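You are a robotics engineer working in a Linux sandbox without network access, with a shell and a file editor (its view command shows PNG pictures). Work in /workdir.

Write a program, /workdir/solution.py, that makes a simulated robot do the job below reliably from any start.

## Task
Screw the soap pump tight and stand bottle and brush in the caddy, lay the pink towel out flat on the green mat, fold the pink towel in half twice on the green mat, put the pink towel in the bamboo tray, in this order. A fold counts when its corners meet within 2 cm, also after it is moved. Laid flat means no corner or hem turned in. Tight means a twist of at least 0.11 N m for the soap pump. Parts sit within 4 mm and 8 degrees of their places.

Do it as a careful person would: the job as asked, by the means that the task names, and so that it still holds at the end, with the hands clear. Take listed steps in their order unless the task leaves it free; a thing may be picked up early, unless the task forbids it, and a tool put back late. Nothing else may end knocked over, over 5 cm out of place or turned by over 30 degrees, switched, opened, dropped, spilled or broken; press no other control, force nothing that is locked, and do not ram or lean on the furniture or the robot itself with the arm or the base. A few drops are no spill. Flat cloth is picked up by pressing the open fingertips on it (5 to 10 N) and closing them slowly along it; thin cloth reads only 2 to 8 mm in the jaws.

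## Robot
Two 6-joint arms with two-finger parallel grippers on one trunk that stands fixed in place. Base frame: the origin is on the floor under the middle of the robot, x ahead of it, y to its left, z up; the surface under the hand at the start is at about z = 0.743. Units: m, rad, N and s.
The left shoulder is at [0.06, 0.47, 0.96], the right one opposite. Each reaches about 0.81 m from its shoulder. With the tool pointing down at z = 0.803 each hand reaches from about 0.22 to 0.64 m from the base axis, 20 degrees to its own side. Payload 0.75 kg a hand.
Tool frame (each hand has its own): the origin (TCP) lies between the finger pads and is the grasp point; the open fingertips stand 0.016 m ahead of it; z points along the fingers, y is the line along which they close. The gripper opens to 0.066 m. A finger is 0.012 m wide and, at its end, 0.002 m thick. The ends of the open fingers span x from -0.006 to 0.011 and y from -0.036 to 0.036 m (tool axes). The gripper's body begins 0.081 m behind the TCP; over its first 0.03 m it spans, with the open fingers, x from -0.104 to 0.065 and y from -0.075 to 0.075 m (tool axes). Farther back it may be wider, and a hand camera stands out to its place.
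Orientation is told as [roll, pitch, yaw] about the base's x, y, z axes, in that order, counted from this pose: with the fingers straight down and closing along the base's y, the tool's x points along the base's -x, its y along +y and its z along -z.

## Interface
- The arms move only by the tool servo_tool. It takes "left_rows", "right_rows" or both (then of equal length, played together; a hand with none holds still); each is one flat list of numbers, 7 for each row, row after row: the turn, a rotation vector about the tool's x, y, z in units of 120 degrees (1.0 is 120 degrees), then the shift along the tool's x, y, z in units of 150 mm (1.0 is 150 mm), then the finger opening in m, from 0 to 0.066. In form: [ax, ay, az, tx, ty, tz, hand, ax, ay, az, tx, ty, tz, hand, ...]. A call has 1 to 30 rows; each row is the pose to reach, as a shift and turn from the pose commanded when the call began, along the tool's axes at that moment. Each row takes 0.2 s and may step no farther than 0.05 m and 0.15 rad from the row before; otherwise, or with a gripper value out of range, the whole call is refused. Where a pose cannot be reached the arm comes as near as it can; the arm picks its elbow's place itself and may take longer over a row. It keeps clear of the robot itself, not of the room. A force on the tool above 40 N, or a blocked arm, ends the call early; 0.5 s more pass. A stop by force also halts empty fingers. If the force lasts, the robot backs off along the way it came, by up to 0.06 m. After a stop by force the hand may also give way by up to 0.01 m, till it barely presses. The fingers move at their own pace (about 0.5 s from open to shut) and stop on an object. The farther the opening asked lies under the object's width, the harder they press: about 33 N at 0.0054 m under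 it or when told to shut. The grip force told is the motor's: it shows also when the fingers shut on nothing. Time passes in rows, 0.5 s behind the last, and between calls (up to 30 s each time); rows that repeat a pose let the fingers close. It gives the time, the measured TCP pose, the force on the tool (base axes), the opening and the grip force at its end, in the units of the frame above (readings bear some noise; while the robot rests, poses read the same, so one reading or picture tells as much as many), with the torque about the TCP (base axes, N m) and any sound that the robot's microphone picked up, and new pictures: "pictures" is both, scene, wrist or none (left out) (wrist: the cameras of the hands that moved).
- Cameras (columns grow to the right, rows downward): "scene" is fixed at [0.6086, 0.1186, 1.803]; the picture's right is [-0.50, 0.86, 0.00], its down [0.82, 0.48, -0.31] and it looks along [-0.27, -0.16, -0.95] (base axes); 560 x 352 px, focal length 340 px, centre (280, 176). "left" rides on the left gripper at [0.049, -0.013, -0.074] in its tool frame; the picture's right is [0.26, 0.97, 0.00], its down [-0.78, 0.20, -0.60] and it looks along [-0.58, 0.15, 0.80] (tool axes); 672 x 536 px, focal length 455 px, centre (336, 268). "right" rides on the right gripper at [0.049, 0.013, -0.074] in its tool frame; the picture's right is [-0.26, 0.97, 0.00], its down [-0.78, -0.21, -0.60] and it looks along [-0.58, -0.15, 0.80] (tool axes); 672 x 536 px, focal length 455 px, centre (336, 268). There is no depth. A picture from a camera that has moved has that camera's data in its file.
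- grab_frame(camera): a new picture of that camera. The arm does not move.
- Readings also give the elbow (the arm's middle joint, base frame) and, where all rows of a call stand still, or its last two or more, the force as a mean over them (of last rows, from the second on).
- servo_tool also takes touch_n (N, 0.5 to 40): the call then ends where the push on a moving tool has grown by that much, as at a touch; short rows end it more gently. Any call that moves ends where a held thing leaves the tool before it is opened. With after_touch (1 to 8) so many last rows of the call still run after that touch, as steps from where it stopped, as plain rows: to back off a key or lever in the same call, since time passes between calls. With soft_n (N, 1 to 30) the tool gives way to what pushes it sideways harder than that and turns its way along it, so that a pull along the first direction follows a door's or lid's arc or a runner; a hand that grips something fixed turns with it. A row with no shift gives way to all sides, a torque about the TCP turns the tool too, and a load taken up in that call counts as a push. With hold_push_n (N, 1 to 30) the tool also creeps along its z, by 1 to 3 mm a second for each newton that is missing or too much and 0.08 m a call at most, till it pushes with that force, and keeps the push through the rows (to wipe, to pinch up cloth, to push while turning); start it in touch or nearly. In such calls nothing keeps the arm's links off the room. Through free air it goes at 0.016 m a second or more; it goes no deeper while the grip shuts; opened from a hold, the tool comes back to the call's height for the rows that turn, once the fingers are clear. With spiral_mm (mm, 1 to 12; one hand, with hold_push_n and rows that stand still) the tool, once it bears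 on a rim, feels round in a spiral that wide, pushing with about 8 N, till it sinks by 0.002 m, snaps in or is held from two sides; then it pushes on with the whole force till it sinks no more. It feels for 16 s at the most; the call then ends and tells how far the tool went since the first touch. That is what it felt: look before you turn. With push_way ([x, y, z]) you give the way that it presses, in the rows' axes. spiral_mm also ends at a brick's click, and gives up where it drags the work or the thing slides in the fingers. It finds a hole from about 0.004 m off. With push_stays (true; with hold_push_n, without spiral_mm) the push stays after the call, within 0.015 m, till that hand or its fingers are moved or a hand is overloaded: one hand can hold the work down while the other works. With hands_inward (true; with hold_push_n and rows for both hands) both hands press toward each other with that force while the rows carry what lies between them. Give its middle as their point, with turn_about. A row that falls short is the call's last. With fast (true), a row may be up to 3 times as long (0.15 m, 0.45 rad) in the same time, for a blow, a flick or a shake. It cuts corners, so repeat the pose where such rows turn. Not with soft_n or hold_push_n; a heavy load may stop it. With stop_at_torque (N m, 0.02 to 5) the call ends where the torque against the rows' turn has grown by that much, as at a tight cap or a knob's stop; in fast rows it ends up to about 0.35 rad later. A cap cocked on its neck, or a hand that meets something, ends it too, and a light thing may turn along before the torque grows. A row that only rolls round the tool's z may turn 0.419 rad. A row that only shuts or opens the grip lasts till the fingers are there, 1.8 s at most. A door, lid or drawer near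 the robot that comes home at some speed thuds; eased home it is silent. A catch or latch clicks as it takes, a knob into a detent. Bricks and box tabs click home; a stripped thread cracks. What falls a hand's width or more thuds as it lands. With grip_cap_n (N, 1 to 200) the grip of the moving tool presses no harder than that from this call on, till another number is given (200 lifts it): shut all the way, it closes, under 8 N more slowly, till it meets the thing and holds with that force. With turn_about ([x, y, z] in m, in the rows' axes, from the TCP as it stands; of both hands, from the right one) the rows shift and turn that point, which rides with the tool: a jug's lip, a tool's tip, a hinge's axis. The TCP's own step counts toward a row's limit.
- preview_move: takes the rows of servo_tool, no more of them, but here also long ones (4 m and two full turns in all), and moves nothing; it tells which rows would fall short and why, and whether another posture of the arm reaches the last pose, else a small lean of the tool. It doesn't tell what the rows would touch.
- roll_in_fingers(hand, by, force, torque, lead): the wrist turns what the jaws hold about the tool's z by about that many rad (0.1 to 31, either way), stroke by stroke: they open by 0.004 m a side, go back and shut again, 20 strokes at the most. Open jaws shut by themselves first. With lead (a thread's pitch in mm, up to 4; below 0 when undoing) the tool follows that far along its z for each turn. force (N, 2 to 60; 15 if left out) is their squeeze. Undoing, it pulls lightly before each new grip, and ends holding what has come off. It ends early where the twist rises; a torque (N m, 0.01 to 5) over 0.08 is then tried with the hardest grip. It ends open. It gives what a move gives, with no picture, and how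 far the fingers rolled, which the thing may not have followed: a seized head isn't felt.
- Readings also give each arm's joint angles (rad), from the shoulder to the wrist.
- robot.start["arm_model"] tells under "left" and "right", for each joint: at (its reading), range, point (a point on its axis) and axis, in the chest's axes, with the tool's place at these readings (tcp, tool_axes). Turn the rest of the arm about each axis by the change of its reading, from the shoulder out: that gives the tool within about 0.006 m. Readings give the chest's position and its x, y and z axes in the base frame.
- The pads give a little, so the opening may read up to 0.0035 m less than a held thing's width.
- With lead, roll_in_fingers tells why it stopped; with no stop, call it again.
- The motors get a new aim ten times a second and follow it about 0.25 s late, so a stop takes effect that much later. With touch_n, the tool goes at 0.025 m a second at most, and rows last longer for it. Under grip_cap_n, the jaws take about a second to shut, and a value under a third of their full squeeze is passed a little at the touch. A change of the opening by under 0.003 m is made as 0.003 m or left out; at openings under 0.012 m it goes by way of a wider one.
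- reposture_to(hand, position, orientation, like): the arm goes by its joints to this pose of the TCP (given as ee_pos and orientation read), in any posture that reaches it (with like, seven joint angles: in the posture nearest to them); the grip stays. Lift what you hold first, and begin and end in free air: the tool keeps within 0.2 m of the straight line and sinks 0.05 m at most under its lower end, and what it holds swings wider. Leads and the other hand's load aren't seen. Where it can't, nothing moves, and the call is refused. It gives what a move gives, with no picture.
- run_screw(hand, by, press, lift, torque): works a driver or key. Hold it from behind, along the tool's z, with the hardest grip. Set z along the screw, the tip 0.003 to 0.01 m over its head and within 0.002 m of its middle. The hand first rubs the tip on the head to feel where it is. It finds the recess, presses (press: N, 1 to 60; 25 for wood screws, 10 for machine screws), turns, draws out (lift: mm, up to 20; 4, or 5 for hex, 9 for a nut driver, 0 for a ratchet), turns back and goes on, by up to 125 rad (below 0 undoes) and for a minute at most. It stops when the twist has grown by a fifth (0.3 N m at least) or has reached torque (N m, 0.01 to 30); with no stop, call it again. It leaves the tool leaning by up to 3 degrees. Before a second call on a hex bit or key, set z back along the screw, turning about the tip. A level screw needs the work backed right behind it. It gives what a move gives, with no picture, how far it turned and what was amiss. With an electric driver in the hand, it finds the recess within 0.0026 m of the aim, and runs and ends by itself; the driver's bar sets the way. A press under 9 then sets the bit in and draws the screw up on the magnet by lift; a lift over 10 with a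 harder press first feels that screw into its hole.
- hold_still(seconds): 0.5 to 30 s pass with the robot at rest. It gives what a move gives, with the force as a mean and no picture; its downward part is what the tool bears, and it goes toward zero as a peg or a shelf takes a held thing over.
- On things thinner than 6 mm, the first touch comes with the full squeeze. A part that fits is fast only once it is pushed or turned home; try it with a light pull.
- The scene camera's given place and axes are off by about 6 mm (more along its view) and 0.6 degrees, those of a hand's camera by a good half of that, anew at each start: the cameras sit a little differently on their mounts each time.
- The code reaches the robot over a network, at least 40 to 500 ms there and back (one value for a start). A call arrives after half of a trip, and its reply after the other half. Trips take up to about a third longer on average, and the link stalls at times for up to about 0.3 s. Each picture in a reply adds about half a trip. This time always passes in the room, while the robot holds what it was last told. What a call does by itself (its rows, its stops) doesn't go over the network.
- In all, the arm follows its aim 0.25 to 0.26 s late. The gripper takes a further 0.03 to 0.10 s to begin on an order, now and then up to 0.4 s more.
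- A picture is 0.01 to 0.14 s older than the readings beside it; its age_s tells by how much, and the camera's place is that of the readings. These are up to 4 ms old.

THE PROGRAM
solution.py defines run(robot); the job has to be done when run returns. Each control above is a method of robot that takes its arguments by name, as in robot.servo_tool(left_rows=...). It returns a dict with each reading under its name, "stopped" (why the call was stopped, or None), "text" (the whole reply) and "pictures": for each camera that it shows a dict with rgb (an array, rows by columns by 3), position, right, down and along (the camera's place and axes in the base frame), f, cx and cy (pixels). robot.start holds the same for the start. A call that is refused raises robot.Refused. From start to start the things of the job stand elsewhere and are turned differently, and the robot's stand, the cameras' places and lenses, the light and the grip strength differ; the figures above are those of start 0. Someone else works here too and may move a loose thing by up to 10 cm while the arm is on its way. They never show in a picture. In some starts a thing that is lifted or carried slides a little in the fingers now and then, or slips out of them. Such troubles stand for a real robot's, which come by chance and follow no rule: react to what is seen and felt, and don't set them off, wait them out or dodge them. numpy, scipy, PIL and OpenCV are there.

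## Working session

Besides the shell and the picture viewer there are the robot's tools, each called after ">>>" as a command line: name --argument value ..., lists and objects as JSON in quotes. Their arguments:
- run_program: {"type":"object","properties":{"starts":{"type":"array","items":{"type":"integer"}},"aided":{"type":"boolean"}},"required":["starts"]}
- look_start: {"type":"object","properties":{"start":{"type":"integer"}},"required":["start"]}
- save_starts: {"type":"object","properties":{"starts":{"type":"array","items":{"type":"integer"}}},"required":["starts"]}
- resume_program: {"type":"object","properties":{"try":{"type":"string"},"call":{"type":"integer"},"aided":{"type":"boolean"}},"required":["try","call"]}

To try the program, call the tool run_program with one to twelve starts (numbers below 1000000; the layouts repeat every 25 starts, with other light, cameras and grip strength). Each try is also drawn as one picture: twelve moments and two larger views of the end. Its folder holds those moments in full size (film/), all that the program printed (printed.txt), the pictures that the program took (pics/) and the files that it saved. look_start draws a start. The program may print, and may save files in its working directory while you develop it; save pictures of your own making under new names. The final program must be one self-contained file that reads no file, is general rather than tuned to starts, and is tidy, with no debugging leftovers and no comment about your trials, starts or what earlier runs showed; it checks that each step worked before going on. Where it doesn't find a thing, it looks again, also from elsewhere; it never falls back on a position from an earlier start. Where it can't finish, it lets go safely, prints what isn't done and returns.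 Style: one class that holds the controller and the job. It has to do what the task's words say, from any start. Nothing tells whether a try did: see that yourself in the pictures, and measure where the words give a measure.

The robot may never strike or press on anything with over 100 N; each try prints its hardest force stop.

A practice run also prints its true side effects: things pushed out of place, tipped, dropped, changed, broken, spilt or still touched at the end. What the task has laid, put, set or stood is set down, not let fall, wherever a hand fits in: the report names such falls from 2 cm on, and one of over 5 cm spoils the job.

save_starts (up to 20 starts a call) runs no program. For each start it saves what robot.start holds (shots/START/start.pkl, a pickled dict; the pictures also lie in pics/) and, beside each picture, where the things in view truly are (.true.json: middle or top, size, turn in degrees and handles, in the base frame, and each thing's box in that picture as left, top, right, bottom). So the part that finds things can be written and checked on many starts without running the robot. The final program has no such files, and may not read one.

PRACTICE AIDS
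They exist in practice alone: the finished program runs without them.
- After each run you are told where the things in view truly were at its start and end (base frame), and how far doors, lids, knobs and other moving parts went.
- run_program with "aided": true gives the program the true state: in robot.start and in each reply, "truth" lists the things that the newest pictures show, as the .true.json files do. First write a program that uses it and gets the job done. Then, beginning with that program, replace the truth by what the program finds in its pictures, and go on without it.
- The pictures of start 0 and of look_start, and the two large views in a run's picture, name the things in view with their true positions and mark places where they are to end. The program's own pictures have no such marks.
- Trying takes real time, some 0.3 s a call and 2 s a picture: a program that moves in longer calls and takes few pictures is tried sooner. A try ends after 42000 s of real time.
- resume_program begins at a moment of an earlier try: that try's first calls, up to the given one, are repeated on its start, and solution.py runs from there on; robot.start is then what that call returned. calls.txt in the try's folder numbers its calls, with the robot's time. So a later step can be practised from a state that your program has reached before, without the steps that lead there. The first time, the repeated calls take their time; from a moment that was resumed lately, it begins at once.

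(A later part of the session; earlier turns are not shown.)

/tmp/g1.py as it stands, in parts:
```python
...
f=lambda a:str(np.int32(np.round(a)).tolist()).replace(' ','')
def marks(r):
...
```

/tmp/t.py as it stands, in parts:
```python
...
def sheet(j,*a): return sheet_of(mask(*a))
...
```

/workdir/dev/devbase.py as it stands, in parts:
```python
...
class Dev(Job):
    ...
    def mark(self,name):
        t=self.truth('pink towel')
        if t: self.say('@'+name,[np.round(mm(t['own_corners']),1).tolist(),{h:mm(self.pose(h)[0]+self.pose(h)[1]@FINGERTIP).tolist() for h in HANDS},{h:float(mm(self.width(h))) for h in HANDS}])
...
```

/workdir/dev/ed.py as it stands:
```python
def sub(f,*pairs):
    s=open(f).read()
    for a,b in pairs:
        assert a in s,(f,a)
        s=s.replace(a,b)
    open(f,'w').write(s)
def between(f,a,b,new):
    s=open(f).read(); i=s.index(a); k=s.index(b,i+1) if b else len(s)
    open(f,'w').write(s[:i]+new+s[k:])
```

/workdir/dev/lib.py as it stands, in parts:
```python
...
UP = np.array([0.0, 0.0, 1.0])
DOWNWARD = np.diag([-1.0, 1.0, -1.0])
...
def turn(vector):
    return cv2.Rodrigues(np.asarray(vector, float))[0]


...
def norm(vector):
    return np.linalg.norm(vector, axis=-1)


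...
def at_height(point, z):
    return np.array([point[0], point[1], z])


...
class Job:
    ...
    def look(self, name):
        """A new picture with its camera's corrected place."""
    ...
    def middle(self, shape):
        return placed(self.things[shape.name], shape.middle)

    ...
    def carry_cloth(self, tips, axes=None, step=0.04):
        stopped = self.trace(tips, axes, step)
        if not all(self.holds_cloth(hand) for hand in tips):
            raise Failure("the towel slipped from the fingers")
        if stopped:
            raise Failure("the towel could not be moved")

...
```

```bash
cd /workdir/dev; python3 - <<'EOF'
from ed import *
between('src/p_towel.py','''        self.carry_cloth({"right": [here - back * pull''','''        self.mark("over")''','''        pitch = turn(0.45 * (kind == "squeeze") * np.cross(pull, UP)) @ grip.axes
        backs = (0.04, 0.06) if kind == "squeeze" else (0.12, 0.18)
        self.carry_cloth({"right": [here - back * pull + rise * UP for back, rise in zip(backs, (0.14, drop + 0.04))]},
                         {"right": [pitch] * 2}, 0.025)
        self.mark("hanging"); self.look("right")
        end, pull = middle + swing @ (grip.middles[-1] - sheet.middle), swing @ pull
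        self.carry_cloth({"right": [at_height(end, middle[2]) - back * pull + up * UP for back, up in
                                    ((drop, drop + 0.04), (drop - 0.005, drop - 0.005), (0.1, 0.105), (0.03, 0.035))] + [end + 0.006 * UP]},
                         {"right": [swing @ pitch] * 3 + [swing @ grip.axes] * 2}, 0.025)
''')
EOF
./build.sh tw10; python3 /tmp/t.py 0 2>/dev/null| sed -n '/--- stow$/,$p' | cut -c1-170 | sed -n '14,40p';  python3 /tmp/t.py 99 | tail -16 | cut -c1-100; python3 -c "
import sys; sys.path.insert(0,'/workdir/dev')
from lib import *
print((turn(.45*np.cross([1,0,0],UP))@DOWNWARD)[:,2])"
```

```text
built tw10 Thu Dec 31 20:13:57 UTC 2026
[236.6] drift [[0.0, -0.0, 5.9]]
[238.1] right 2 tip [285.4 -50.6 768.9] lean 0 q [ 1.076  0.674  1.508 -0.     0.96   0.29 ] maxstep 0.04
[238.1] width [3.0]
[241.4] right 11 tip [ 308.    -2.8 1025.3] lean 4 q [ 1.082  0.635  0.684 -0.001  1.75   0.296] maxstep 0.25
[247.9] right 27 tip [300.1 -54.9 749. ] lean 0 q [ 1.045  0.723  1.493 -0.     0.926  0.259] maxstep 0.21
[250.0] right 7 tip [300.1 -54.9 747. ] lean 0 q [1.045 0.727 1.493 0.    0.922 0.259] maxstep 0.00
[251.9] right 4 tip [300.1 -54.9 940. ] lean 0 q [1.045 0.459 1.266 0.    1.416 0.259] maxstep 0.14
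[256.6] left 1 tip [ 269.6  584.4 1061.5] lean 5 q [-0.5  -0.45  1.95  0.    1.55  0.  ] maxstep 0.00
[256.6] right 20 tip [ 269.5 -584.4 1061.5] lean 5 q [-0.5  -0.45  1.95  0.    1.55  0.  ] maxstep 0.08
[261.3] right 18 tip [240.4 -67.  942.4] lean 37 q [0.883 0.508 1.33  0.559 1.624 0.772] maxstep 0.08
[261.7] gap right 0 [[266.7, -56.3, 761.0], [261.7, -74.3, 761.0], [256.7, -69.3, 761.0], [18.0, 5.0], [13.0, 10.0], [18.0, 5.0]]
[261.7] corner [261.7 -74.3 761. ] [280.1 -55.9 743. ]
[264.0] right 8 tip [280.1 -55.9 940. ] lean 0 q [1.08  0.421 1.328 0.    1.393 0.295] maxstep 0.07
[265.9] right 6 tip [280.1 -55.9 758. ] lean 0 q [1.08  0.676 1.549 0.    0.917 0.295] maxstep 0.09
[267.0] right 2 tip [280.1 -55.9 741. ] lean 0 q [ 1.08   0.711  1.55  -0.     0.88   0.295] maxstep 0.02
[267.0] press [3.] rise [-2.] [[0.0, 0.0, 5.0]]
[268.3] right 3 tip [280.1 -55.9 743.9] lean 0 q [ 1.08   0.705  1.55  -0.     0.886  0.295] maxstep 0.01
[271.4] drift [[0.0, -0.0, 5.9]]
[272.9] right 2 tip [285.4 -50.6 768.9] lean 0 q [ 1.076  0.674  1.508 -0.     0.96   0.29 ] maxstep 0.04
[272.9] width [3.0]
[276.2] right 11 tip [ 308.    -2.8 1025.3] lean 4 q [ 1.082  0.635  0.684 -0.001  1.75   0.296] maxstep 0.25
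[284.5] right 36 tip [ 458.9 -444.9  755. ] lean 0 q [ 0.069  0.502  1.906 -0.     0.733 -2.287] maxstep 0.22
[286.6] right 7 tip [ 458.9 -444.9  753. ] lean 0 q [ 0.069  0.507  1.907 -0.     0.728 -2.287] maxstep 0.01
[288.5] right 4 tip [ 458.9 -444.9  940. ] lean 0 q [ 0.069  0.175  1.697 -0.     1.27  -2.287] maxstep 0.14
[293.6] left 1 tip [ 269.6  584.4 1061.5] lean 5 q [-0.5  -0.45  1.95  0.    1.55  0.  ] maxstep 0.00
[293.6] right 22 tip [ 269.5 -584.4 1061.5] lean 5 q [-0.5  -0.45  1.95  0.    1.55  0.  ] maxstep 0.10
[295.7] right 7 tip [ 353.7 -392.6  982.4] lean 37 q [0.12  0.267 1.573 0.206 1.908 0.078] maxstep 0.10
0 304 maxstep [np.float64(0.23), np.float64(0.25)]
1 305 maxstep [np.float64(0.24), np.float64(0.25)]
2 299 maxstep [np.float64(0.21), np.float64(0.25)]
3 305 maxstep [np.float64(0.25), np.float64(0.23)]
4 303 maxstep [np.float64(0.23), np.float64(0.25)]
5 305 maxstep [np.float64(0.24), np.float64(0.25)]
6 298 maxstep [np.float64(0.22), np.float64(0.25)]
7 304 maxstep [np.float64(0.22), np.float64(0.23)]
8 305 maxstep [np.float64(0.23), np.float64(0.25)]
9 304 maxstep [np.float64(0.24), np.float64(0.25)]
10 298 maxstep [np.float64(0.21), np.float64(0.25)]
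11 306 maxstep [np.float64(0.25), np.float64(0.23)]
12 305 maxstep [np.float64(0.23), np.float64(0.25)]
13 304 maxstep [np.float64(0.24), np.float64(0.25)]
14 298 maxstep [np.float64(0.22), np.float64(0.25)]
15 305 maxstep [np.float64(0.22), np.float64(0.23)]
[ 0.43496553  0.         -0.9004471 ]/workdir/dev/mock.py:26: RuntimeWarning: invalid value encountered in arccos
  P,R=s.goal(h); s.say(h,len(p)-1,'tip',mm(P+R@FINGERTIP),'lean %.0f'%np.degrees(np.arccos(-R[2,2])),'q',p[-1],'maxstep %.2f'%np.abs(np.diff(p,axis=0)).max())
```

>>> run_program --starts '[100,101,102,103,104,105,119,120,121,122,123,124]' --aided true

```text
start 100: the program ran to its end; ended at 612 s after 306 calls; force stops 0; side effects: guest towel is still touched; picture: runs/025_start100/film.png
truly, at the start (base frame, m): stone caddy middle [0.323, 0.336, 0.757], turned -95.0 degrees; soap bottle middle [0.481, 0.389, 0.794], turned 145.0 degrees; nail brush middle [0.439, 0.316, 0.773], turned -94.0 degrees; soap pump middle [0.336, 0.429, 0.753], turned 58.0 degrees; pink towel middle [0.608, -0.288, 0.766], its own corners [[0.627, -0.371, 0.743], [0.671, -0.278, 0.743], [0.59, -0.146, 0.743], [0.65, -0.344, 0.805]], 20% lying open; green mat top [0.38, -0.005, 0.743], turned -90.0 degrees; towel tray top [0.37, -0.395, 0.746], turned -90.0 degrees; bamboo tray middle [0.37, -0.395, 0.751], turned -90.0 degrees
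truly, at the end (base frame, m): stone caddy middle [0.323, 0.336, 0.757], turned -95.0 degrees; soap bottle middle [0.481, 0.389, 0.794], turned 145.0 degrees; nail brush middle [0.439, 0.316, 0.773], turned -94.0 degrees; soap pump middle [0.336, 0.429, 0.753], turned 58.0 degrees; pink towel middle [0.386, -0.084, 1.284], its own corners [[0.429, -0.102, 1.039], [0.301, -0.122, 1.152], [0.344, -0.138, 1.43], [0.411, -0.149, 1.273]], 11% lying open; green mat top [0.38, -0.005, 0.743], turned -90.0 degrees; towel tray top [0.37, -0.395, 0.746], turned -90.0 degrees
[ 97.5 r 760] RETRY the towel slipped from the fingers
[321.6 r2679] FLAT 0.98 -1
[350.5 r2856] FOLD1 [[-4, -12, 9], [3, 6, 21]]
[400.1 r3180] FOLD2 10.8 [[0, 0, 0], [-1, 4, 7], [0, 7, 13], [4, 10, 19]]
[458.4 r3619] MOVED 200.0 [[0, 0, 0], [-160, -120, -1], [-160, -119, 8], [-160, -115, 14]]
[458.4 r3621] RETRY spoilt
[529.1 r4182] RETRY the towel slipped from the fingers
[612.1 r5011] TIMEUP

start 101: the program ran to its end; ended at 610 s after 423 calls; force stops 0; side effects: guest towel is still touched; picture: runs/025_start101/film.png
truly, at the start (base frame, m): stone caddy middle [0.296, 0.326, 0.757], turned -91.0 degrees; soap bottle middle [0.643, 0.304, 0.794], turned 84.0 degrees; nail brush middle [0.384, 0.435, 0.773], turned -124.0 degrees; soap pump middle [0.527, 0.312, 0.753], turned -164.0 degrees; pink towel middle [0.669, -0.269, 0.766], its own corners [[0.662, -0.347, 0.743], [0.741, -0.283, 0.743], [0.706, -0.124, 0.743], [0.702, -0.325, 0.813]], 20% lying open; green mat top [0.38, -0.005, 0.743], turned -90.0 degrees; towel tray top [0.37, -0.395, 0.746], turned -90.0 degrees; bamboo tray middle [0.37, -0.395, 0.751], turned -90.0 degrees
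truly, at the end (base frame, m): stone caddy middle [0.296, 0.326, 0.757], turned -91.0 degrees; soap bottle middle [0.643, 0.304, 0.794], turned 84.0 degrees; nail brush middle [0.384, 0.435, 0.773], turned -124.0 degrees; soap pump middle [0.527, 0.312, 0.753], turned -164.0 degrees; pink towel middle [0.377, -0.395, 0.768], its own corners [[0.466, -0.48, 0.783], [0.47, -0.478, 0.791], [0.458, -0.472, 0.756], [0.461, -0.479, 0.772]], 20% lying open; green mat top [0.38, -0.005, 0.743], turned -90.0 degrees; towel tray top [0.372, -0.398, 0.746], turned -91.0 degrees; bamboo tray middle [0.372, -0.398, 0.751], turned -91.0 degrees; teal t-shirt middle [0.437, 0.72, 0.742], its own corners (two of the hem, then the upper outer ends) [[0.205, 0.553, 0.742], [0.205, 0.886, 0.742], [0.551, 0.972, 0.743], [0.551, 0.467, 0.743]], the middle of its top edge [0.639, 0.72, 0.742], 100% lying open
[140.2 r1264] FLAT 0.99 -1
[162.6 r1424] FOLD1 [[-4, -25, 19], [2, -1, 7]]
[200.8 r1659] FOLD2 9.1 [[0, 0, 0], [2, -1, 6], [6, -2, 12], [9, 1, 23]]
[240.0 r1963] MOVED 200.0 [[0, 0, 0], [-118, -159, 6], [-111, -164, 12], [-113, -165, 24]]
[240.0 r1964] RETRY spoilt
[406.1 r3510] FLAT 0.99 -1
[428.2 r3670] FOLD1 [[-5, -18, 20], [-1, 3, 21]]
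[466.3 r3902] FOLD2 16.0 [[0, 0, 0], [-4, 3, 9], [3, 3, 14], [12, 2, 23]]
[502.7 r4156] MOVED 17.5 [[0, 0, 0], [-5, -10, 4], [1, -13, 9], [7, -16, 23]]
[543.0 r4443] MOVED 15.1 [[0, 0, 0], [-4, -9, 10], [-4, -11, 19], [-2, -15, 25]]
[576.5 r4702] MOVED 21.2 [[0, 0, 0], [-2, -11, 12], [-4, -15, 21], [-3, -21, 25]]
[610.3 r5009] TIMEUP

start 102: the program ran to its end; ended at 609 s after 393 calls; force stops 1, the hardest at 40 N; side effects: guest towel is still touched; picture: runs/025_start102/film.png
truly, at the start (base frame, m): stone caddy middle [0.318, 0.327, 0.757], turned -92.0 degrees; soap bottle middle [0.471, 0.311, 0.794], turned -99.0 degrees; nail brush middle [0.373, 0.415, 0.773], turned 129.0 degrees; soap pump middle [0.564, 0.314, 0.753], turned -39.0 degrees; pink towel middle [0.623, -0.269, 0.765], its own corners [[0.632, -0.345, 0.743], [0.689, -0.262, 0.743], [0.626, -0.123, 0.743], [0.663, -0.326, 0.806]], 21% lying open; green mat top [0.38, -0.005, 0.743], turned -90.0 degrees; towel tray top [0.37, -0.395, 0.746], turned -90.0 degrees; bamboo tray middle [0.37, -0.395, 0.751], turned -90.0 degrees
truly, at the end (base frame, m): stone caddy middle [0.318, 0.327, 0.757], turned -92.0 degrees; soap bottle middle [0.471, 0.311, 0.794], turned -99.0 degrees; nail brush middle [0.373, 0.415, 0.773], turned 129.0 degrees; soap pump middle [0.564, 0.314, 0.753], turned -39.0 degrees; pink towel middle [0.393, 0.095, 1.234], its own corners [[0.366, 0.146, 1.006], [0.453, 0.077, 1.023], [0.342, 0.105, 1.36], [0.395, 0.15, 1.326]], 13% lying open; towel tray top [0.377, -0.395, 0.746], turned -90.0 degrees; bamboo tray middle [0.377, -0.395, 0.751], turned -90.0 degrees
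[170.4 r1526] FLAT 0.99 1
[194.1 r1676] FOLD1 [[-2, -10, 11], [8, -6, 13]]
[233.8 r1916] FOLD2 7.8 [[0, 0, 0], [5, -6, 2], [3, -7, 8], [6, 0, 16]]
[271.6 r2187] MOVED 26.0 [[0, 0, 0], [3, -9, -9], [1, -26, 6], [-1, -26, 16]]
[319.2 r2556] MOVED 26.2 [[0, 0, 0], [-2, -17, 5], [-9, -19, 11], [-20, -17, 13]]
[356.7 r2827] MOVED 34.0 [[0, 0, 0], [-7, -15, 12], [-13, -21, 18], [-25, -23, 22]]
[401.6 r3240] TRAY 41.1 [[0, 0, 0], [20, -2, 14], [27, -9, 19], [31, -27, 24]]
[448.9 r3655] RETRY the towel slipped from the fingers
[609.1 r5018] TIMEUP

start 103: the program ran to its end; ended at 614 s after 337 calls; force stops 0; side effects: guest towel is still touched; picture: runs/025_start103/film.png
truly, at the start (base frame, m): stone caddy middle [0.351, 0.332, 0.757], turned -110.0 degrees; soap bottle middle [0.636, 0.335, 0.794], turned -66.0 degrees; nail brush middle [0.465, 0.317, 0.773], turned 95.0 degrees; soap pump middle [0.538, 0.422, 0.753], turned -82.0 degrees; pink towel middle [0.644, -0.282, 0.765], its own corners [[0.685, -0.366, 0.743], [0.707, -0.257, 0.743], [0.628, -0.142, 0.743], [0.687, -0.354, 0.796]], 21% lying open; green mat top [0.43, -0.005, 0.743], turned -90.0 degrees; towel tray top [0.42, -0.395, 0.746], turned -90.0 degrees; bamboo tray middle [0.42, -0.395, 0.751], turned -90.0 degrees
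truly, at the end (base frame, m): stone caddy middle [0.351, 0.332, 0.757], turned -110.0 degrees; soap bottle middle [0.636, 0.335, 0.794], turned -66.0 degrees; nail brush middle [0.465, 0.317, 0.773], turned 95.0 degrees; soap pump middle [0.538, 0.422, 0.753], turned -82.0 degrees; pink towel middle [0.366, 0.031, 0.761], its own corners [[0.298, -0.011, 0.803], [0.288, -0.022, 0.792], [0.284, -0.022, 0.764], [0.29, -0.011, 0.762]], 20% lying open; green mat top [0.43, -0.005, 0.743], turned -90.0 degrees; towel tray top [0.42, -0.397, 0.746], turned -90.0 degrees; bamboo tray middle [0.42, -0.397, 0.751], turned -90.0 degrees; teal t-shirt middle [0.487, 0.72, 0.742], its own corners (two of the hem, then the upper outer ends) [[0.255, 0.553, 0.742], [0.255, 0.886, 0.742], [0.601, 0.972, 0.743], [0.601, 0.467, 0.743]], the middle of its top edge [0.689, 0.72, 0.742], 100% lying open
[128.6 r1003] RETRY the towel's corners could not be picked up
[427.9 r3778] FLAT 0.99 1
[454.4 r3953] FOLD1 [[-7, -9, 8], [-1, -6, 6]]
[500.6 r4221] FOLD2 21.3 [[0, 0, 0], [-1, -5, 7], [2, 3, 18], [13, 11, 23]]
[548.5 r4531] MOVED 28.3 [[0, 0, 0], [-8, -6, 10], [-2, 4, 23], [11, 15, 39]]
[596.8 r4910] MOVED 20.5 [[0, 0, 0], [-5, -13, 13], [1, -5, 27], [10, 1, 37]]
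[613.2 r5017] TIMEUP

start 104: the program ran to its end; ended at 610 s after 331 calls; force stops 0; side effects: guest towel is still touched; picture: runs/025_start104/film.png
truly, at the start (base frame, m): stone caddy middle [0.452, 0.424, 0.757], turned -177.0 degrees; soap bottle middle [0.387, 0.31, 0.794], turned -93.0 degrees; nail brush middle [0.651, 0.266, 0.773], turned -64.0 degrees; soap pump middle [0.63, 0.415, 0.753], turned -33.0 degrees; pink towel middle [0.634, -0.274, 0.769], its own corners [[0.618, -0.348, 0.742], [0.701, -0.291, 0.743], [0.667, -0.14, 0.743], [0.673, -0.276, 0.807]], 18% lying open; green mat top [0.43, -0.005, 0.743], turned -90.0 degrees; towel tray top [0.42, -0.395, 0.746], turned -90.0 degrees; teal t-shirt middle [0.487, 0.72, 0.742], its own corners (two of the hem, then the upper outer ends) [[0.255, 0.553, 0.742], [0.255, 0.886, 0.742], [0.601, 0.972, 0.743], [0.601, 0.467, 0.743]], the middle of its top edge [0.689, 0.72, 0.742], 100% lying open
truly, at the end (base frame, m): stone caddy middle [0.452, 0.424, 0.757], turned -177.0 degrees; soap bottle middle [0.387, 0.31, 0.794], turned -93.0 degrees; nail brush middle [0.651, 0.266, 0.773], turned -64.0 degrees; soap pump middle [0.63, 0.415, 0.753], turned -33.0 degrees; pink towel middle [0.462, -0.037, 0.754], its own corners [[0.296, 0.055, 0.748], [0.492, 0.225, 0.782], [0.415, -0.14, 0.746], [0.507, -0.291, 0.789]], 51% lying open; green mat top [0.43, -0.005, 0.743], turned -90.0 degrees; towel tray top [0.42, -0.395, 0.746], turned -90.0 degrees; bamboo tray middle [0.42, -0.395, 0.751], turned -90.0 degrees
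[201.3 r1694] FLAT 0.99 -1
[230.3 r1889] FOLD1 [[-5, -19, 19], [-3, -2, 5]]
[278.1 r2182] FOLD2 17.1 [[0, 0, 0], [-1, -2, 5], [5, -13, 13], [15, -8, 25]]
[333.3 r2597] MOVED 26.1 [[0, 0, 0], [1, 0, 6], [0, -8, 13], [14, 14, 34]]
[384.4 r3009] MOVED 20.5 [[0, 0, 0], [-3, 4, 4], [-8, -1, 10], [6, 14, 26]]
[424.7 r3344] MOVED 15.3 [[0, 0, 0], [-4, -1, 5], [-6, -7, 12], [2, 6, 22]]
[473.2 r3753] TRAY 17.9 [[0, 0, 0], [3, -5, 4], [11, -10, 14], [-5, -2, 26]]
[609.0 r5028] TIMEUP

start 105: the program ran to its end; ended at 587 s after 319 calls; force stops 0; side effects: guest towel is still touched; picture: runs/025_start105/film.png
truly, at the start (base frame, m): stone caddy middle [0.284, 0.33, 0.757], turned -97.0 degrees; soap bottle middle [0.413, 0.376, 0.794], turned -164.0 degrees; nail brush middle [0.353, 0.48, 0.773], turned -92.0 degrees; soap pump middle [0.51, 0.29, 0.753], turned 64.0 degrees; pink towel middle [0.632, -0.25, 0.767], its own corners [[0.628, -0.329, 0.743], [0.698, -0.251, 0.743], [0.63, -0.104, 0.744], [0.694, -0.275, 0.799]], 20% lying open; green mat top [0.38, -0.005, 0.743], turned -90.0 degrees; towel tray top [0.37, -0.395, 0.746], turned -90.0 degrees; bamboo tray middle [0.37, -0.395, 0.751], turned -90.0 degrees
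truly, at the end (base frame, m): stone caddy middle [0.284, 0.33, 0.757], turned -97.0 degrees; soap bottle middle [0.413, 0.376, 0.794], turned -164.0 degrees; nail brush middle [0.353, 0.48, 0.773], turned -92.0 degrees; soap pump middle [0.51, 0.29, 0.753], turned 64.0 degrees; pink towel middle [0.476, -0.04, 0.753], its own corners [[0.431, 0.036, 0.771], [0.553, 0.221, 0.756], [0.305, -0.128, 0.75], [0.501, -0.3, 0.774]], 53% lying open; towel tray top [0.37, -0.397, 0.746], turned -91.0 degrees; bamboo tray middle [0.37, -0.397, 0.751], turned -91.0 degrees
[227.5 r1909] FLAT 0.99 -1
[254.2 r2069] FOLD1 [[-8, -13, 11], [-2, 5, 17]]
[299.4 r2354] FOLD2 12.2 [[0, 0, 0], [-2, 5, 7], [2, 2, 13], [7, 10, 19]]
[348.2 r2737] MOVED 203.2 [[0, 0, 0], [-146, -139, -8], [-143, -144, -3], [-151, -136, 11]]
[348.2 r2739] RETRY spoilt
[586.2 r5001] TIMEUP

start 119: the program ran to its end; ended at 595 s after 369 calls; force stops 0; side effects: guest towel is still touched; picture: runs/025_start119/film.png
truly, at the start (base frame, m): stone caddy middle [0.343, 0.373, 0.757], turned -104.0 degrees; soap bottle middle [0.567, 0.356, 0.794], turned 103.0 degrees; nail brush middle [0.479, 0.4, 0.773], turned -144.0 degrees; soap pump middle [0.664, 0.331, 0.753], turned 89.0 degrees; pink towel middle [0.655, -0.254, 0.768], its own corners [[0.643, -0.334, 0.743], [0.724, -0.27, 0.743], [0.697, -0.122, 0.743], [0.691, -0.294, 0.807]], 18% lying open; green mat top [0.43, 0.045, 0.743], turned -90.0 degrees; towel tray top [0.42, -0.345, 0.746], turned -90.0 degrees; teal t-shirt middle [0.487, 0.77, 0.742], its own corners (two of the hem, then the upper outer ends) [[0.255, 0.603, 0.742], [0.255, 0.936, 0.742], [0.602, 1.022, 0.743], [0.601, 0.517, 0.743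]], the middle of its top edge [0.689, 0.77, 0.742], 100% lying open; bamboo tray middle [0.42, -0.345, 0.751], turned -90.0 degrees
truly, at the end (base frame, m): stone caddy middle [0.343, 0.373, 0.757], turned -104.0 degrees; soap bottle middle [0.567, 0.356, 0.794], turned 103.0 degrees; nail brush middle [0.479, 0.4, 0.773], turned -144.0 degrees; soap pump middle [0.664, 0.331, 0.753], turned 89.0 degrees; pink towel middle [0.464, -0.012, 0.765], its own corners [[0.496, -0.032, 0.749], [0.425, 0.002, 0.746], [0.52, -0.05, 0.746], [0.502, -0.035, 0.746]], 21% lying open; green mat top [0.43, 0.045, 0.743], turned -90.0 degrees; towel tray top [0.421, -0.346, 0.746], turned -90.0 degrees; bamboo tray middle [0.421, -0.346, 0.751], turned -90.0 degrees; teal t-shirt middle [0.487, 0.77, 0.742], its own corners (two of the hem, then the upper outer ends) [[0.255, 0.603, 0.742], [0.255, 0.936, 0.742], [0.602, 1.022, 0.743], [0.601, 0.517, 0.743]], the middle of its top edge [0.689, 0.77, 0.742], 100% lying open
[ 58.8 r 317] RETRY the towel slipped from the fingers
[214.8 r1773] FLAT 0.98 1
[237.4 r1905] FOLD1 [[1, -12, 11], [3, -3, 16]]
[276.4 r2143] FOLD2 11.3 [[0, 0, 0], [1, -3, 6], [8, -8, 12], [5, -1, 20]]
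[316.9 r2448] MOVED 11.0 [[0, 0, 0], [-10, 3, 10], [-5, -3, 19], [-11, -1, 29]]
[357.5 r2736] MOVED 17.1 [[0, 0, 0], [-11, 7, 5], [-5, -9, 17], [-16, -6, 25]]
[389.8 r2984] MOVED 24.0 [[0, 0, 0], [-16, 8, 3], [-7, -9, 9], [-24, -1, 11]]
[432.4 r3340] TRAY 31.8 [[0, 0, 0], [-6, -18, 0], [6, -17, 11], [7, -31, 8]]
[467.0 r3667] RETRY the towel slipped from the fingers
[515.0 r4169] RETRY the towel slipped from the fingers
[562.8 r4697] RETRY the towel slipped from the fingers
[594.7 r5001] TIMEUP

start 120: the program ran to its end; ended at 632 s after 381 calls; force stops 1, the hardest at 51 N; side effects: guest towel is still touched; picture: runs/025_start120/film.png
truly, at the start (base frame, m): stone caddy middle [0.278, 0.308, 0.757], turned -91.0 degrees; soap bottle middle [0.511, 0.362, 0.794], turned 86.0 degrees; nail brush middle [0.461, 0.29, 0.773], turned 165.0 degrees; soap pump middle [0.405, 0.4, 0.753], turned -11.0 degrees; pink towel middle [0.57, -0.314, 0.768], its own corners [[0.572, -0.39, 0.743], [0.637, -0.315, 0.743], [0.592, -0.172, 0.743], [0.602, -0.285, 0.804]], 19% lying open; green mat top [0.38, -0.005, 0.743], turned -90.0 degrees; towel tray top [0.37, -0.395, 0.746], turned -90.0 degrees; bamboo tray middle [0.37, -0.395, 0.751], turned -90.0 degrees
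truly, at the end (base frame, m): stone caddy middle [0.278, 0.308, 0.757], turned -91.0 degrees; soap bottle middle [0.511, 0.362, 0.794], turned 86.0 degrees; nail brush middle [0.461, 0.29, 0.773], turned 165.0 degrees; soap pump middle [0.405, 0.4, 0.753], turned -11.0 degrees; pink towel middle [0.377, -0.155, 0.916], its own corners [[0.345, -0.195, 1.067], [0.299, -0.154, 1.075], [0.347, -0.164, 0.754], [0.341, -0.151, 0.746]], 11% lying open; green mat top [0.38, -0.005, 0.743], turned -90.0 degrees; towel tray top [0.373, -0.394, 0.746], turned -90.0 degrees; bamboo tray middle [0.373, -0.394, 0.751], turned -90.0 degrees
[239.4 r1803] FLAT 0.96 -1
[263.9 r1947] FOLD1 [[0, -15, 20], [5, 6, 18]]
[306.1 r2230] FOLD2 11.4 [[0, 0, 0], [3, 6, 6], [0, -5, 11], [3, 3, 23]]
[351.3 r2513] MOVED 17.7 [[0, 0, 0], [2, 3, 7], [-3, -14, 12], [-4, -2, 21]]
[399.9 r2842] MOVED 17.1 [[0, 0, 0], [0, 2, 7], [-6, -14, 16], [-3, -3, 24]]
[434.2 r3121] MOVED 22.4 [[0, 0, 0], [-3, -3, 5], [-10, -20, 8], [-12, -10, 17]]
[475.5 r3450] TRAY 26.6 [[0, 0, 0], [-3, -6, -1], [15, -20, 6], [9, -25, 5]]
[509.4 r3835] RETRY the towel slipped from the fingers
[631.5 r5032] TIMEUP

start 121: the program ran to its end; ended at 644 s after 415 calls; force stops 0; side effects: guest towel is still touched; picture: runs/025_start121/film.png
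truly, at the start (base frame, m): stone caddy middle [0.3, 0.315, 0.757], turned -90.0 degrees; soap bottle middle [0.506, 0.377, 0.794], turned -5.0 degrees; nail brush middle [0.311, 0.402, 0.773], turned 138.0 degrees; soap pump middle [0.431, 0.367, 0.753], turned -26.0 degrees; pink towel middle [0.601, -0.303, 0.768], its own corners [[0.599, -0.38, 0.743], [0.673, -0.305, 0.743], [0.609, -0.157, 0.743], [0.649, -0.348, 0.814]], 19% lying open; green mat top [0.38, -0.005, 0.743], turned -90.0 degrees; towel tray top [0.37, -0.395, 0.746], turned -90.0 degrees; bamboo tray middle [0.37, -0.395, 0.751], turned -90.0 degrees
truly, at the end (base frame, m): stone caddy middle [0.3, 0.315, 0.757], turned -90.0 degrees; soap bottle middle [0.506, 0.377, 0.794], turned -5.0 degrees; nail brush middle [0.311, 0.402, 0.773], turned 138.0 degrees; soap pump middle [0.431, 0.367, 0.753], turned -26.0 degrees; pink towel middle [0.358, 0.035, 0.763], its own corners [[0.286, -0.073, 0.759], [0.284, -0.065, 0.776], [0.29, -0.06, 0.753], [0.296, -0.059, 0.75]], 21% lying open; green mat top [0.38, -0.005, 0.743], turned -90.0 degrees; towel tray top [0.37, -0.395, 0.746], turned -90.0 degrees; bamboo tray middle [0.37, -0.395, 0.751], turned -90.0 degrees; teal t-shirt middle [0.437, 0.72, 0.742], its own corners (two of the hem, then the upper outer ends) [[0.205, 0.553, 0.742], [0.205, 0.886, 0.742], [0.551, 0.972, 0.743], [0.551, 0.467, 0.743]], the middle of its top edge [0.639, 0.72, 0.742], 100% lying open
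[139.8 r1074] FLAT 0.99 -1
[163.1 r1235] FOLD1 [[-5, -10, 3], [0, 3, 7]]
[203.0 r1502] FOLD2 15.8 [[0, 0, 0], [-4, 3, 5], [5, -10, 20], [9, 2, 21]]
[249.8 r1839] MOVED 208.5 [[0, 0, 0], [-172, -113, 11], [-163, -130, 17], [-168, -115, 34]]
[249.8 r1840] RETRY spoilt
[478.2 r3973] FLAT 0.96 -1
[500.6 r4115] FOLD1 [[3, -5, 16], [10, -5, 14]]
[540.4 r4342] FOLD2 14.3 [[0, 0, 0], [10, -1, 8], [5, -7, 20], [2, 7, 19]]
[578.6 r4571] MOVED 18.8 [[0, 0, 0], [8, -7, 4], [3, -17, 7], [-5, 0, 15]]
[623.6 r4915] MOVED 17.3 [[0, 0, 0], [11, -5, 0], [3, -17, 4], [-4, -10, 18]]
[643.8 r5053] TIMEUP

start 122: the program ran to its end; ended at 621 s after 378 calls; force stops 0; side effects: guest towel is still touched; picture: runs/025_start122/film.png
truly, at the start (base frame, m): stone caddy middle [0.329, 0.428, 0.757], turned -113.0 degrees; soap bottle middle [0.46, 0.36, 0.794], turned -74.0 degrees; nail brush middle [0.576, 0.469, 0.773], turned 123.0 degrees; soap pump middle [0.565, 0.376, 0.753], turned 47.0 degrees; pink towel middle [0.564, -0.245, 0.768], its own corners [[0.531, -0.343, 0.743], [0.627, -0.268, 0.743], [0.642, -0.131, 0.743], [0.533, -0.315, 0.799]], 20% lying open; green mat top [0.38, 0.045, 0.743], turned -90.0 degrees; towel tray top [0.37, -0.345, 0.746], turned -90.0 degrees; bamboo tray middle [0.37, -0.345, 0.751], turned -90.0 degrees
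truly, at the end (base frame, m): stone caddy middle [0.329, 0.428, 0.757], turned -113.0 degrees; soap bottle middle [0.46, 0.36, 0.794], turned -74.0 degrees; nail brush middle [0.576, 0.469, 0.773], turned 123.0 degrees; soap pump middle [0.565, 0.376, 0.753], turned 47.0 degrees; pink towel middle [0.605, 0.057, 0.917], its own corners [[0.591, 0.211, 1.032], [0.58, 0.285, 0.805], [0.636, -0.136, 0.761], [0.592, -0.166, 1.032]], 13% lying open; green mat top [0.38, 0.045, 0.743], turned -90.0 degrees; towel tray top [0.376, -0.343, 0.746], turned -90.0 degrees; bamboo tray middle [0.376, -0.343, 0.751], turned -90.0 degrees
[184.4 r1300] FLAT 0.99 -1
[209.3 r1477] FOLD1 [[-10, -17, 14], [0, 1, 15]]
[250.8 r1715] FOLD2 15.0 [[0, 0, 0], [-2, 1, 6], [4, -4, 11], [13, 2, 26]]
[291.1 r2019] MOVED 18.0 [[0, 0, 0], [-6, -13, 0], [-1, -18, 4], [0, -17, 26]]
[336.0 r2357] MOVED 15.6 [[0, 0, 0], [-11, -6, 8], [-11, -11, 13], [-13, -8, 22]]
[374.4 r2653] MOVED 17.7 [[0, 0, 0], [-8, -7, 5], [-10, -14, 11], [-12, -13, 20]]
[417.5 r3021] TRAY 19.1 [[0, 0, 0], [4, -9, 3], [12, -11, 11], [14, -13, 18]]
[450.4 r3282] RETRY the towel slipped from the fingers
[500.8 r3869] RETRY the towel slipped from the fingers
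[620.7 r5018] TIMEUP

start 123: the program ran to its end; ended at 525 s after 343 calls; force stops 0; side effects: none; picture: runs/025_start123/film.png
truly, at the start (base frame, m): stone caddy middle [0.286, 0.34, 0.757], turned -96.0 degrees; soap bottle middle [0.619, 0.305, 0.794], turned 113.0 degrees; nail brush middle [0.402, 0.315, 0.773], turned -81.0 degrees; soap pump middle [0.335, 0.436, 0.753], turned 169.0 degrees; pink towel middle [0.663, -0.271, 0.767], its own corners [[0.645, -0.342, 0.743], [0.729, -0.286, 0.743], [0.704, -0.137, 0.743], [0.686, -0.329, 0.802]], 19% lying open; green mat top [0.38, -0.005, 0.743], turned -90.0 degrees; towel tray top [0.37, -0.395, 0.746], turned -90.0 degrees; bamboo tray middle [0.37, -0.395, 0.751], turned -90.0 degrees
truly, at the end (base frame, m): stone caddy middle [0.286, 0.34, 0.757], turned -96.0 degrees; soap bottle middle [0.619, 0.305, 0.794], turned 113.0 degrees; nail brush middle [0.402, 0.315, 0.773], turned -81.0 degrees; soap pump middle [0.335, 0.436, 0.753], turned 169.0 degrees; pink towel middle [0.367, -0.383, 0.763], its own corners [[0.464, -0.463, 0.749], [0.461, -0.474, 0.759], [0.435, -0.472, 0.749], [0.45, -0.466, 0.749]], 25% lying open; green mat top [0.38, -0.005, 0.743], turned -90.0 degrees; towel tray top [0.37, -0.395, 0.746], turned -90.0 degrees; bamboo tray middle [0.37, -0.395, 0.751], turned -90.0 degrees; teal t-shirt middle [0.436, 0.72, 0.742], its own corners (two of the hem, then the upper outer ends) [[0.205, 0.553, 0.742], [0.205, 0.886, 0.742], [0.551, 0.972, 0.743], [0.551, 0.468, 0.743]], the middle of its top edge [0.639, 0.72, 0.742], 100% lying open
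[300.9 r2611] FLAT 0.99 -1
[324.3 r2757] FOLD1 [[2, -9, 18], [10, -4, 18]]
[364.8 r2998] FOLD2 13.0 [[0, 0, 0], [6, -4, 6], [7, -11, 12], [6, -2, 21]]
[408.3 r3327] MOVED 19.4 [[0, 0, 0], [4, -10, 7], [4, -19, 9], [-2, -6, 22]]
[449.0 r3633] MOVED 17.7 [[0, 0, 0], [-4, -7, 9], [-5, -17, 10], [-11, -7, 23]]
[484.6 r3899] MOVED 26.0 [[0, 0, 0], [1, -12, 5], [1, -26, 6], [-7, -18, 21]]
[521.7 r4205] TRAY 30.4 [[0, 0, 0], [15, 6, 0], [29, 9, 0], [26, -2, 10]]

start 124: the program ran to its end; ended at 643 s after 429 calls; force stops 1, the hardest at 40 N; side effects: guest towel is still touched; picture: runs/025_start124/film.png
truly, at the start (base frame, m): stone caddy middle [0.308, 0.333, 0.757], turned -87.0 degrees; soap bottle middle [0.494, 0.311, 0.794], turned 67.0 degrees; nail brush middle [0.317, 0.457, 0.773], turned -175.0 degrees; soap pump middle [0.513, 0.395, 0.753], turned -130.0 degrees; pink towel middle [0.578, -0.33, 0.767], its own corners [[0.568, -0.404, 0.743], [0.65, -0.347, 0.743], [0.613, -0.194, 0.743], [0.468, -0.317, 0.75]], 21% lying open; green mat top [0.38, -0.005, 0.743], turned -90.0 degrees; towel tray top [0.37, -0.395, 0.746], turned -90.0 degrees; bamboo tray middle [0.37, -0.395, 0.751], turned -90.0 degrees
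truly, at the end (base frame, m): stone caddy middle [0.308, 0.333, 0.757], turned -87.0 degrees; soap bottle middle [0.494, 0.311, 0.794], turned 67.0 degrees; nail brush middle [0.317, 0.457, 0.773], turned -175.0 degrees; soap pump middle [0.513, 0.395, 0.753], turned -130.0 degrees; pink towel middle [0.381, 0.048, 0.76], its own corners [[0.351, 0.149, 0.746], [0.276, -0.037, 0.751], [0.264, -0.045, 0.758], [0.264, -0.048, 0.766]], 23% lying open; towel tray top [0.381, -0.384, 0.746], turned -89.0 degrees; bamboo tray middle [0.381, -0.384, 0.751], turned -89.0 degrees; teal t-shirt middle [0.437, 0.72, 0.742], its own corners (two of the hem, then the upper outer ends) [[0.205, 0.553, 0.742], [0.205, 0.886, 0.742], [0.551, 0.972, 0.743], [0.551, 0.467, 0.743]], the middle of its top edge [0.639, 0.72, 0.742], 100% lying open
[112.6 r 841] FLAT 0.99 -1
[138.7 r1002] FOLD1 [[1, -21, 15], [9, 2, 11]]
[178.5 r1257] FOLD2 10.2 [[0, 0, 0], [8, 3, 4], [8, -2, 12], [10, 2, 24]]
[221.8 r1638] MOVED 13.0 [[0, 0, 0], [2, 9, 14], [5, -3, 17], [7, -3, 26]]
[263.0 r1935] MOVED 14.6 [[0, 0, 0], [1, 4, 18], [5, -7, 18], [5, -10, 27]]
[296.1 r2229] MOVED 23.0 [[0, 0, 0], [-6, 10, 17], [-2, -6, 13], [-5, -13, 16]]
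[336.6 r2555] TRAY 33.5 [[0, 0, 0], [0, 0, 6], [18, -2, 8], [30, -15, 12]]
[513.8 r4220] FLAT 0.98 1
[537.2 r4353] FOLD1 [[3, -13, 22], [13, -4, 14]]
[577.4 r4576] FOLD2 24.8 [[0, 0, 0], [10, -4, 6], [-7, 8, 2], [-9, 12, 20]]
[620.0 r4891] MOVED 219.2 [[0, 0, 0], [-77, -182, 0], [-82, -198, 4], [-85, -202, 12]]
[620.0 r4892] RETRY spoilt
[642.1 r5001] TIMEUP
```

```bash
cd /workdir
cat > /tmp/k1.py <<'EOF'
import sys; sys.path.insert(0,'/tmp')
from g1 import *
rows=[]
for r in sorted(glob.glob('/workdir/runs/%s_*'%sys.argv[1])):
    M=marks(r); order=None; n=0
    for i,m in enumerate(M):
        if m[0]=='order': order=ast.literal_eval(m[2]); n=0
        if m[0]=='stack':
            seq={}
            for x in M[i:]:
                if x[0] in('before','shut','lifted','hanging','over','opened','moved','press') and x[0] not in seq: seq[x[0]]=x
                if x[0] in('moved','RETRY'): break
            if 'moved' not in seq: continue
            g=lambda k:seq[k][2][order]; tip=lambda k:seq[k][3]['right']
            tray=tip('over')[1]<-250; R=np.array([[0,1,0],[-1,0,0],[0,0,1.]]) if tray else np.eye(3)
            B=g('before'); E=(g('moved')-g('moved')[0])@R.T; d=E-(B-B[0]); mx=lambda C:np.linalg.norm(C[:,None,:2]-C[:,:2],axis=2).max()
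            rows.append((m[2],n,r[-3:]+' n%d %s w%4.1f %3.0f->%3.0f d %s | before-tip %s shut %s lifted %s'%(n,'T' if tray else ' ',seq['lifted'][4]['right'],mx(B),mx(E),f(d[1:,:2]),f((B-tip('shut'))[:,:2]),f(g('shut')-tip('shut')),f((g('lifted')-tip('lifted'))[0])))); n+=1
last=None
for k,n,s in sorted(rows):
    if k!=last: print(k); last=k
    print('  ',s)
EOF
python3 /tmp/k1.py 025
```

```text
('edge', 0.028, 0.6, 0.4)
   101 n0   w11.5  16-> 17 d [[-1,-13],[-2,-16],[-5,-18]] | before-tip [[-25,-54],[-29,-51],[-22,-51],[-13,-52]] shut [[-22,-7,-1],[-24,-17,3],[-19,-22,31],[-9,-16,37]] lifted [-22,-7,0]
   102 n0   w 8.6   8-> 26 d [[-2,-3],[-2,-19],[-7,-26]] | before-tip [[-33,-51],[-28,-57],[-30,-58],[-27,-51]] shut [[-28,-12,8],[-23,-14,2],[-26,-21,32],[-24,-13,35]] lifted [-28,-12,8]
   121 n0   w12.2  14-> 19 d [[-2,-6],[-2,-10],[-7,-7]] | before-tip [[-28,-51],[-18,-52],[-24,-58],[-26,-44]] shut [[-28,-14,-6],[-18,-11,4],[-20,-27,36],[-24,-8,36]] lifted [-29,-11,-6]
   122 n0   w11.1  15-> 18 d [[-4,-14],[-5,-14],[-13,-19]] | before-tip [[-26,-54],[-28,-53],[-22,-58],[-13,-52]] shut [[-17,-11,-3],[-19,-20,-2],[-18,-24,30],[-12,-13,36]] lifted [-18,-10,-4]
   104 n2   w13.0  21-> 15 d [[-1,-5],[2,-6],[-4,-8]] | before-tip [[-28,-38],[-31,-34],[-36,-39],[-22,-24]] shut [[-22,-12,20],[-24,-9,26],[-23,-11,35],[-16,3,31]] lifted [-22,-12,21]
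   119 n2   w16.3  17-> 24 d [[-5,1],[-2,0],[-8,5]] | before-tip [[-22,-38],[-33,-31],[-27,-47],[-38,-44]] shut [[-15,-6,-1],[-31,0,14],[-20,-13,17],[-31,7,38]] lifted [-16,-6,0]
   120 n2   w10.1  17-> 22 d [[-3,-5],[-4,-6],[-9,-7]] | before-tip [[-31,-37],[-31,-35],[-37,-51],[-34,-40]] shut [[-26,-11,3],[-25,-11,10],[-27,-17,23],[-28,-3,28]] lifted [-26,-11,4]
   124 n2   w13.3  15-> 23 d [[-7,6],[-7,1],[-10,-3]] | before-tip [[-39,-56],[-38,-52],[-34,-63],[-34,-66]] shut [[-35,-28,11],[-29,-15,26],[-25,-18,21],[-29,-20,29]] lifted [-35,-27,10]
   123 n3 T w13.6  26-> 30 d [[5,-3],[8,-3],[5,-8]] | before-tip [[-36,-30],[-34,-42],[-34,-56],[-42,-48]] shut [[-26,-5,5],[-22,-6,-1],[-20,-8,-3],[-30,-18,34]] lifted [-26,-4,4]
('squeeze', 0.026, 0.5, 0)
   103 n0   w 7.4  21-> 28 d [[-7,-1],[-4,1],[-2,4]] | before-tip [[-23,-10],[-24,-15],[-21,-7],[-10,1]] shut [[-11,-13,-1],[-15,-14,26],[-9,-8,29],[4,1,47]] lifted [-10,-13,0]
   104 n0   w 8.2  17-> 26 d [[2,2],[-5,5],[-1,22]] | before-tip [[-15,-1],[-16,-3],[-10,-14],[0,-9]] shut [[-7,-5,9],[-10,-2,15],[-9,-9,21],[0,6,46]] lifted [-6,-5,9]
   119 n0   w 7.0  11-> 11 d [[-11,6],[-13,5],[-16,0]] | before-tip [[-16,-6],[-15,-9],[-8,-14],[-11,-7]] shut [[-7,-11,1],[-11,-6,13],[-7,-7,17],[-10,-6,28]] lifted [-8,-10,1]
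   120 n0   w 7.0  11-> 18 d [[-1,-3],[-3,-9],[-7,-5]] | before-tip [[-22,-14],[-19,-8],[-22,-19],[-19,-11]] shut [[-17,-8,5],[-13,-5,12],[-18,-14,14],[-15,-6,30]] lifted [-13,-10,6]
   124 n0   w 9.7  10-> 13 d [[-6,6],[-3,-1],[-3,-5]] | before-tip [[-20,-18],[-12,-15],[-12,-20],[-10,-16]] shut [[-21,-11,6],[-9,-9,16],[-7,-15,17],[-6,-16,23]] lifted [-21,-10,6]
   123 n1   w 8.7  19-> 18 d [[-8,3],[-9,2],[-9,-1]] | before-tip [[-19,-3],[-15,-13],[-15,-22],[-21,-9]] shut [[-15,-7,3],[-16,-10,6],[-18,-18,13],[-18,-8,30]] lifted [-16,-7,4]
   101 n2   w10.1  15-> 21 d [[2,-2],[0,-4],[-1,-6]] | before-tip [[-13,2],[-17,-7],[-17,-9],[-15,-13]] shut [[-6,-5,4],[-14,-10,16],[-16,-9,32],[-12,-11,37]] lifted [-6,-5,5]
   102 n2   w 7.0  26-> 34 d [[-5,2],[-4,-2],[-5,-6]] | before-tip [[0,-2],[-2,-19],[-9,-21],[-20,-19]] shut [[0,2,6],[-3,-12,18],[-10,-13,25],[-24,-11,26]] lifted [0,0,5]
   122 n2   w10.0  16-> 18 d [[3,-1],[1,-3],[1,-5]] | before-tip [[-3,-6],[-14,-12],[-14,-17],[-16,-14]] shut [[-1,-9,0],[-12,-14,10],[-15,-16,16],[-18,-13,27]] lifted [0,-9,0]
('squeeze', 0.03, 0.5, 0)
   123 n0   w 8.3  13-> 19 d [[-2,-6],[-3,-8],[-8,-4]] | before-tip [[-27,-13],[-21,-17],[-20,-24],[-21,-15]] shut [[-19,-9,7],[-18,-13,4],[-18,-18,11],[-17,-8,29]] lifted [-18,-9,7]
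   101 n1   w11.2  17-> 15 d [[1,1],[-5,2],[-9,1]] | before-tip [[-15,-7],[-20,-17],[-14,-20],[-8,-23]] shut [[-10,-13,5],[-17,-14,13],[-19,-14,29],[-12,-15,35]] lifted [-10,-14,6]
   102 n1   w11.5  26-> 26 d [[-5,-8],[-10,7],[-19,9]] | before-tip [[-25,4],[-22,-5],[-24,-22],[-26,-22]] shut [[-15,-11,3],[-18,-22,5],[-24,-24,17],[-34,-16,25]] lifted [-14,-12,3]
   121 n1   w 9.3  19-> 17 d [[3,2],[0,0],[1,-10]] | before-tip [[-21,-2],[-13,-8],[-18,-18],[-26,-2]] shut [[-12,-6,4],[-7,-8,9],[-15,-16,12],[-21,-2,25]] lifted [-12,-4,4]
   122 n1   w 9.2  18-> 16 d [[-5,7],[-10,7],[-13,9]] | before-tip [[-13,0],[-19,-13],[-14,-18],[-13,-17]] shut [[-4,-11,8],[-17,-14,15],[-16,-18,22],[-17,-11,37]] lifted [-4,-10,8]
   104 n3 T w10.0  15-> 18 d [[-1,-2],[-4,-4],[-4,-1]] | before-tip [[-12,-4],[-16,-4],[-18,-10],[-10,2]] shut [[-11,-4,3],[-16,-2,6],[-23,-6,21],[-10,4,33]] lifted [-11,-5,3]
   119 n3 T w 8.3  24-> 32 d [[-2,-2],[-10,3],[-7,-6]] | before-tip [[2,-7],[-14,1],[-4,-16],[-22,-8]] shut [[4,1,3],[-2,-1,3],[-8,-8,18],[-16,-4,14]] lifted [4,1,2]
   120 n3 T w 7.6  22-> 27 d [[-3,6],[-10,5],[-13,1]] | before-tip [[-14,10],[-17,6],[-24,-10],[-26,0]] shut [[3,-2,4],[-3,-2,10],[-23,-10,18],[-18,-4,12]] lifted [4,-2,4]
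   124 n3 T w 9.7  23-> 34 d [[6,-10],[0,-12],[-10,-17]] | before-tip [[-20,0],[-26,10],[-22,-6],[-25,-13]] shut [[-4,-8,3],[-4,-5,6],[-10,-13,10],[-27,-20,24]] lifted [-4,-7,2]
('squeeze', 0.034, 0.5, 0)
   100 n0   w10.8  11->200 d [[-159,-124],[-160,-126],[-164,-125]] | before-tip [[-20,-28],[-20,-24],[-20,-21],[-16,-18]] shut [[-18,-27,-7],[-18,-22,8],[-16,-17,13],[-20,-12,16]] lifted [-27,-36,-40]
   101 n0   w12.2   9->200 d [[-120,-158],[-117,-162],[-122,-166]] | before-tip [[-23,-20],[-21,-21],[-17,-22],[-14,-19]] shut [[-31,-20,0],[-26,-18,11],[-17,-22,16],[-14,-19,27]] lifted [-34,-21,-23]
   105 n0   w10.3  12->203 d [[-144,-144],[-145,-146],[-158,-146]] | before-tip [[-23,-24],[-25,-19],[-21,-22],[-16,-14]] shut [[-25,-20,-7],[-19,-12,12],[-10,-24,14],[-5,-19,27]] lifted [-25,-13,-24]
   121 n0   w 8.6  16->208 d [[-168,-116],[-168,-120],[-177,-117]] | before-tip [[-24,-13],[-28,-10],[-19,-23],[-15,-11]] shut [[-28,-10,-1],[-18,-6,20],[-10,-21,20],[-12,-3,37]] lifted [-32,-16,-26]
   124 n0   w 9.4  25->219 d [[-87,-178],[-75,-206],[-76,-214]] | before-tip [[-19,-26],[-9,-30],[-26,-18],[-28,-14]] shut [[-29,-13,-5],[-12,-21,6],[-18,-18,5],[-23,-11,16]] lifted [-29,-19,-28]
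   103 n1   w11.2  28-> 21 d [[3,-7],[3,-9],[-1,-14]] | before-tip [[-28,-24],[-36,-30],[-30,-20],[-18,-9]] shut [[-26,-21,7],[-28,-33,17],[-22,-20,32],[-16,-11,43]] lifted [-26,-21,8]
   104 n1   w11.0  26-> 21 d [[-4,4],[-8,7],[-8,0]] | before-tip [[-30,-10],[-29,-10],[-30,-18],[-16,4]] shut [[-20,-14,7],[-24,-8,11],[-31,-12,22],[-7,0,50]] lifted [-20,-13,7]
   119 n1   w11.2  11-> 17 d [[-1,4],[0,-6],[-5,-5]] | before-tip [[-6,-20],[-16,-17],[-11,-23],[-17,-21]] shut [[-14,-9,2],[-20,-9,14],[-13,-19,28],[-22,-17,32]] lifted [-13,-9,3]
   120 n1   w 8.3  18-> 17 d [[-2,-1],[-3,0],[1,-1]] | before-tip [[-24,-4],[-22,-1],[-27,-18],[-28,-6]] shut [[-15,-9,3],[-15,-6,13],[-21,-21,26],[-15,-6,39]] lifted [-15,-10,4]
   124 n1   w 9.7  13-> 15 d [[-1,-5],[0,-4],[-2,-7]] | before-tip [[-20,-21],[-18,-12],[-15,-24],[-13,-24]] shut [[-17,-21,9],[-17,-9,34],[-16,-18,32],[-15,-20,41]] lifted [-17,-20,9]
   123 n2   w10.0  18-> 26 d [[5,-5],[6,-9],[4,-11]] | before-tip [[-16,-7],[-20,-14],[-21,-24],[-27,-14]] shut [[-15,-5,3],[-19,-9,7],[-22,-21,14],[-24,-15,33]] lifted [-15,-5,3]
   102 n3 T w 9.0  34-> 41 d [[5,-5],[4,-6],[-2,-8]] | before-tip [[-10,-7],[-17,-22],[-23,-28],[-35,-30]] shut [[-8,-8,2],[-20,-16,16],[-28,-20,22],[-39,-23,26]] lifted [-8,-8,2]
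   122 n3 T w10.8  18-> 19 d [[-1,3],[-1,2],[-1,-1]] | before-tip [[-5,-12],[-13,-19],[-15,-26],[-17,-25]] shut [[-5,-6,0],[-17,-15,13],[-17,-19,20],[-20,-19,29]] lifted [-2,-10,-2]
```

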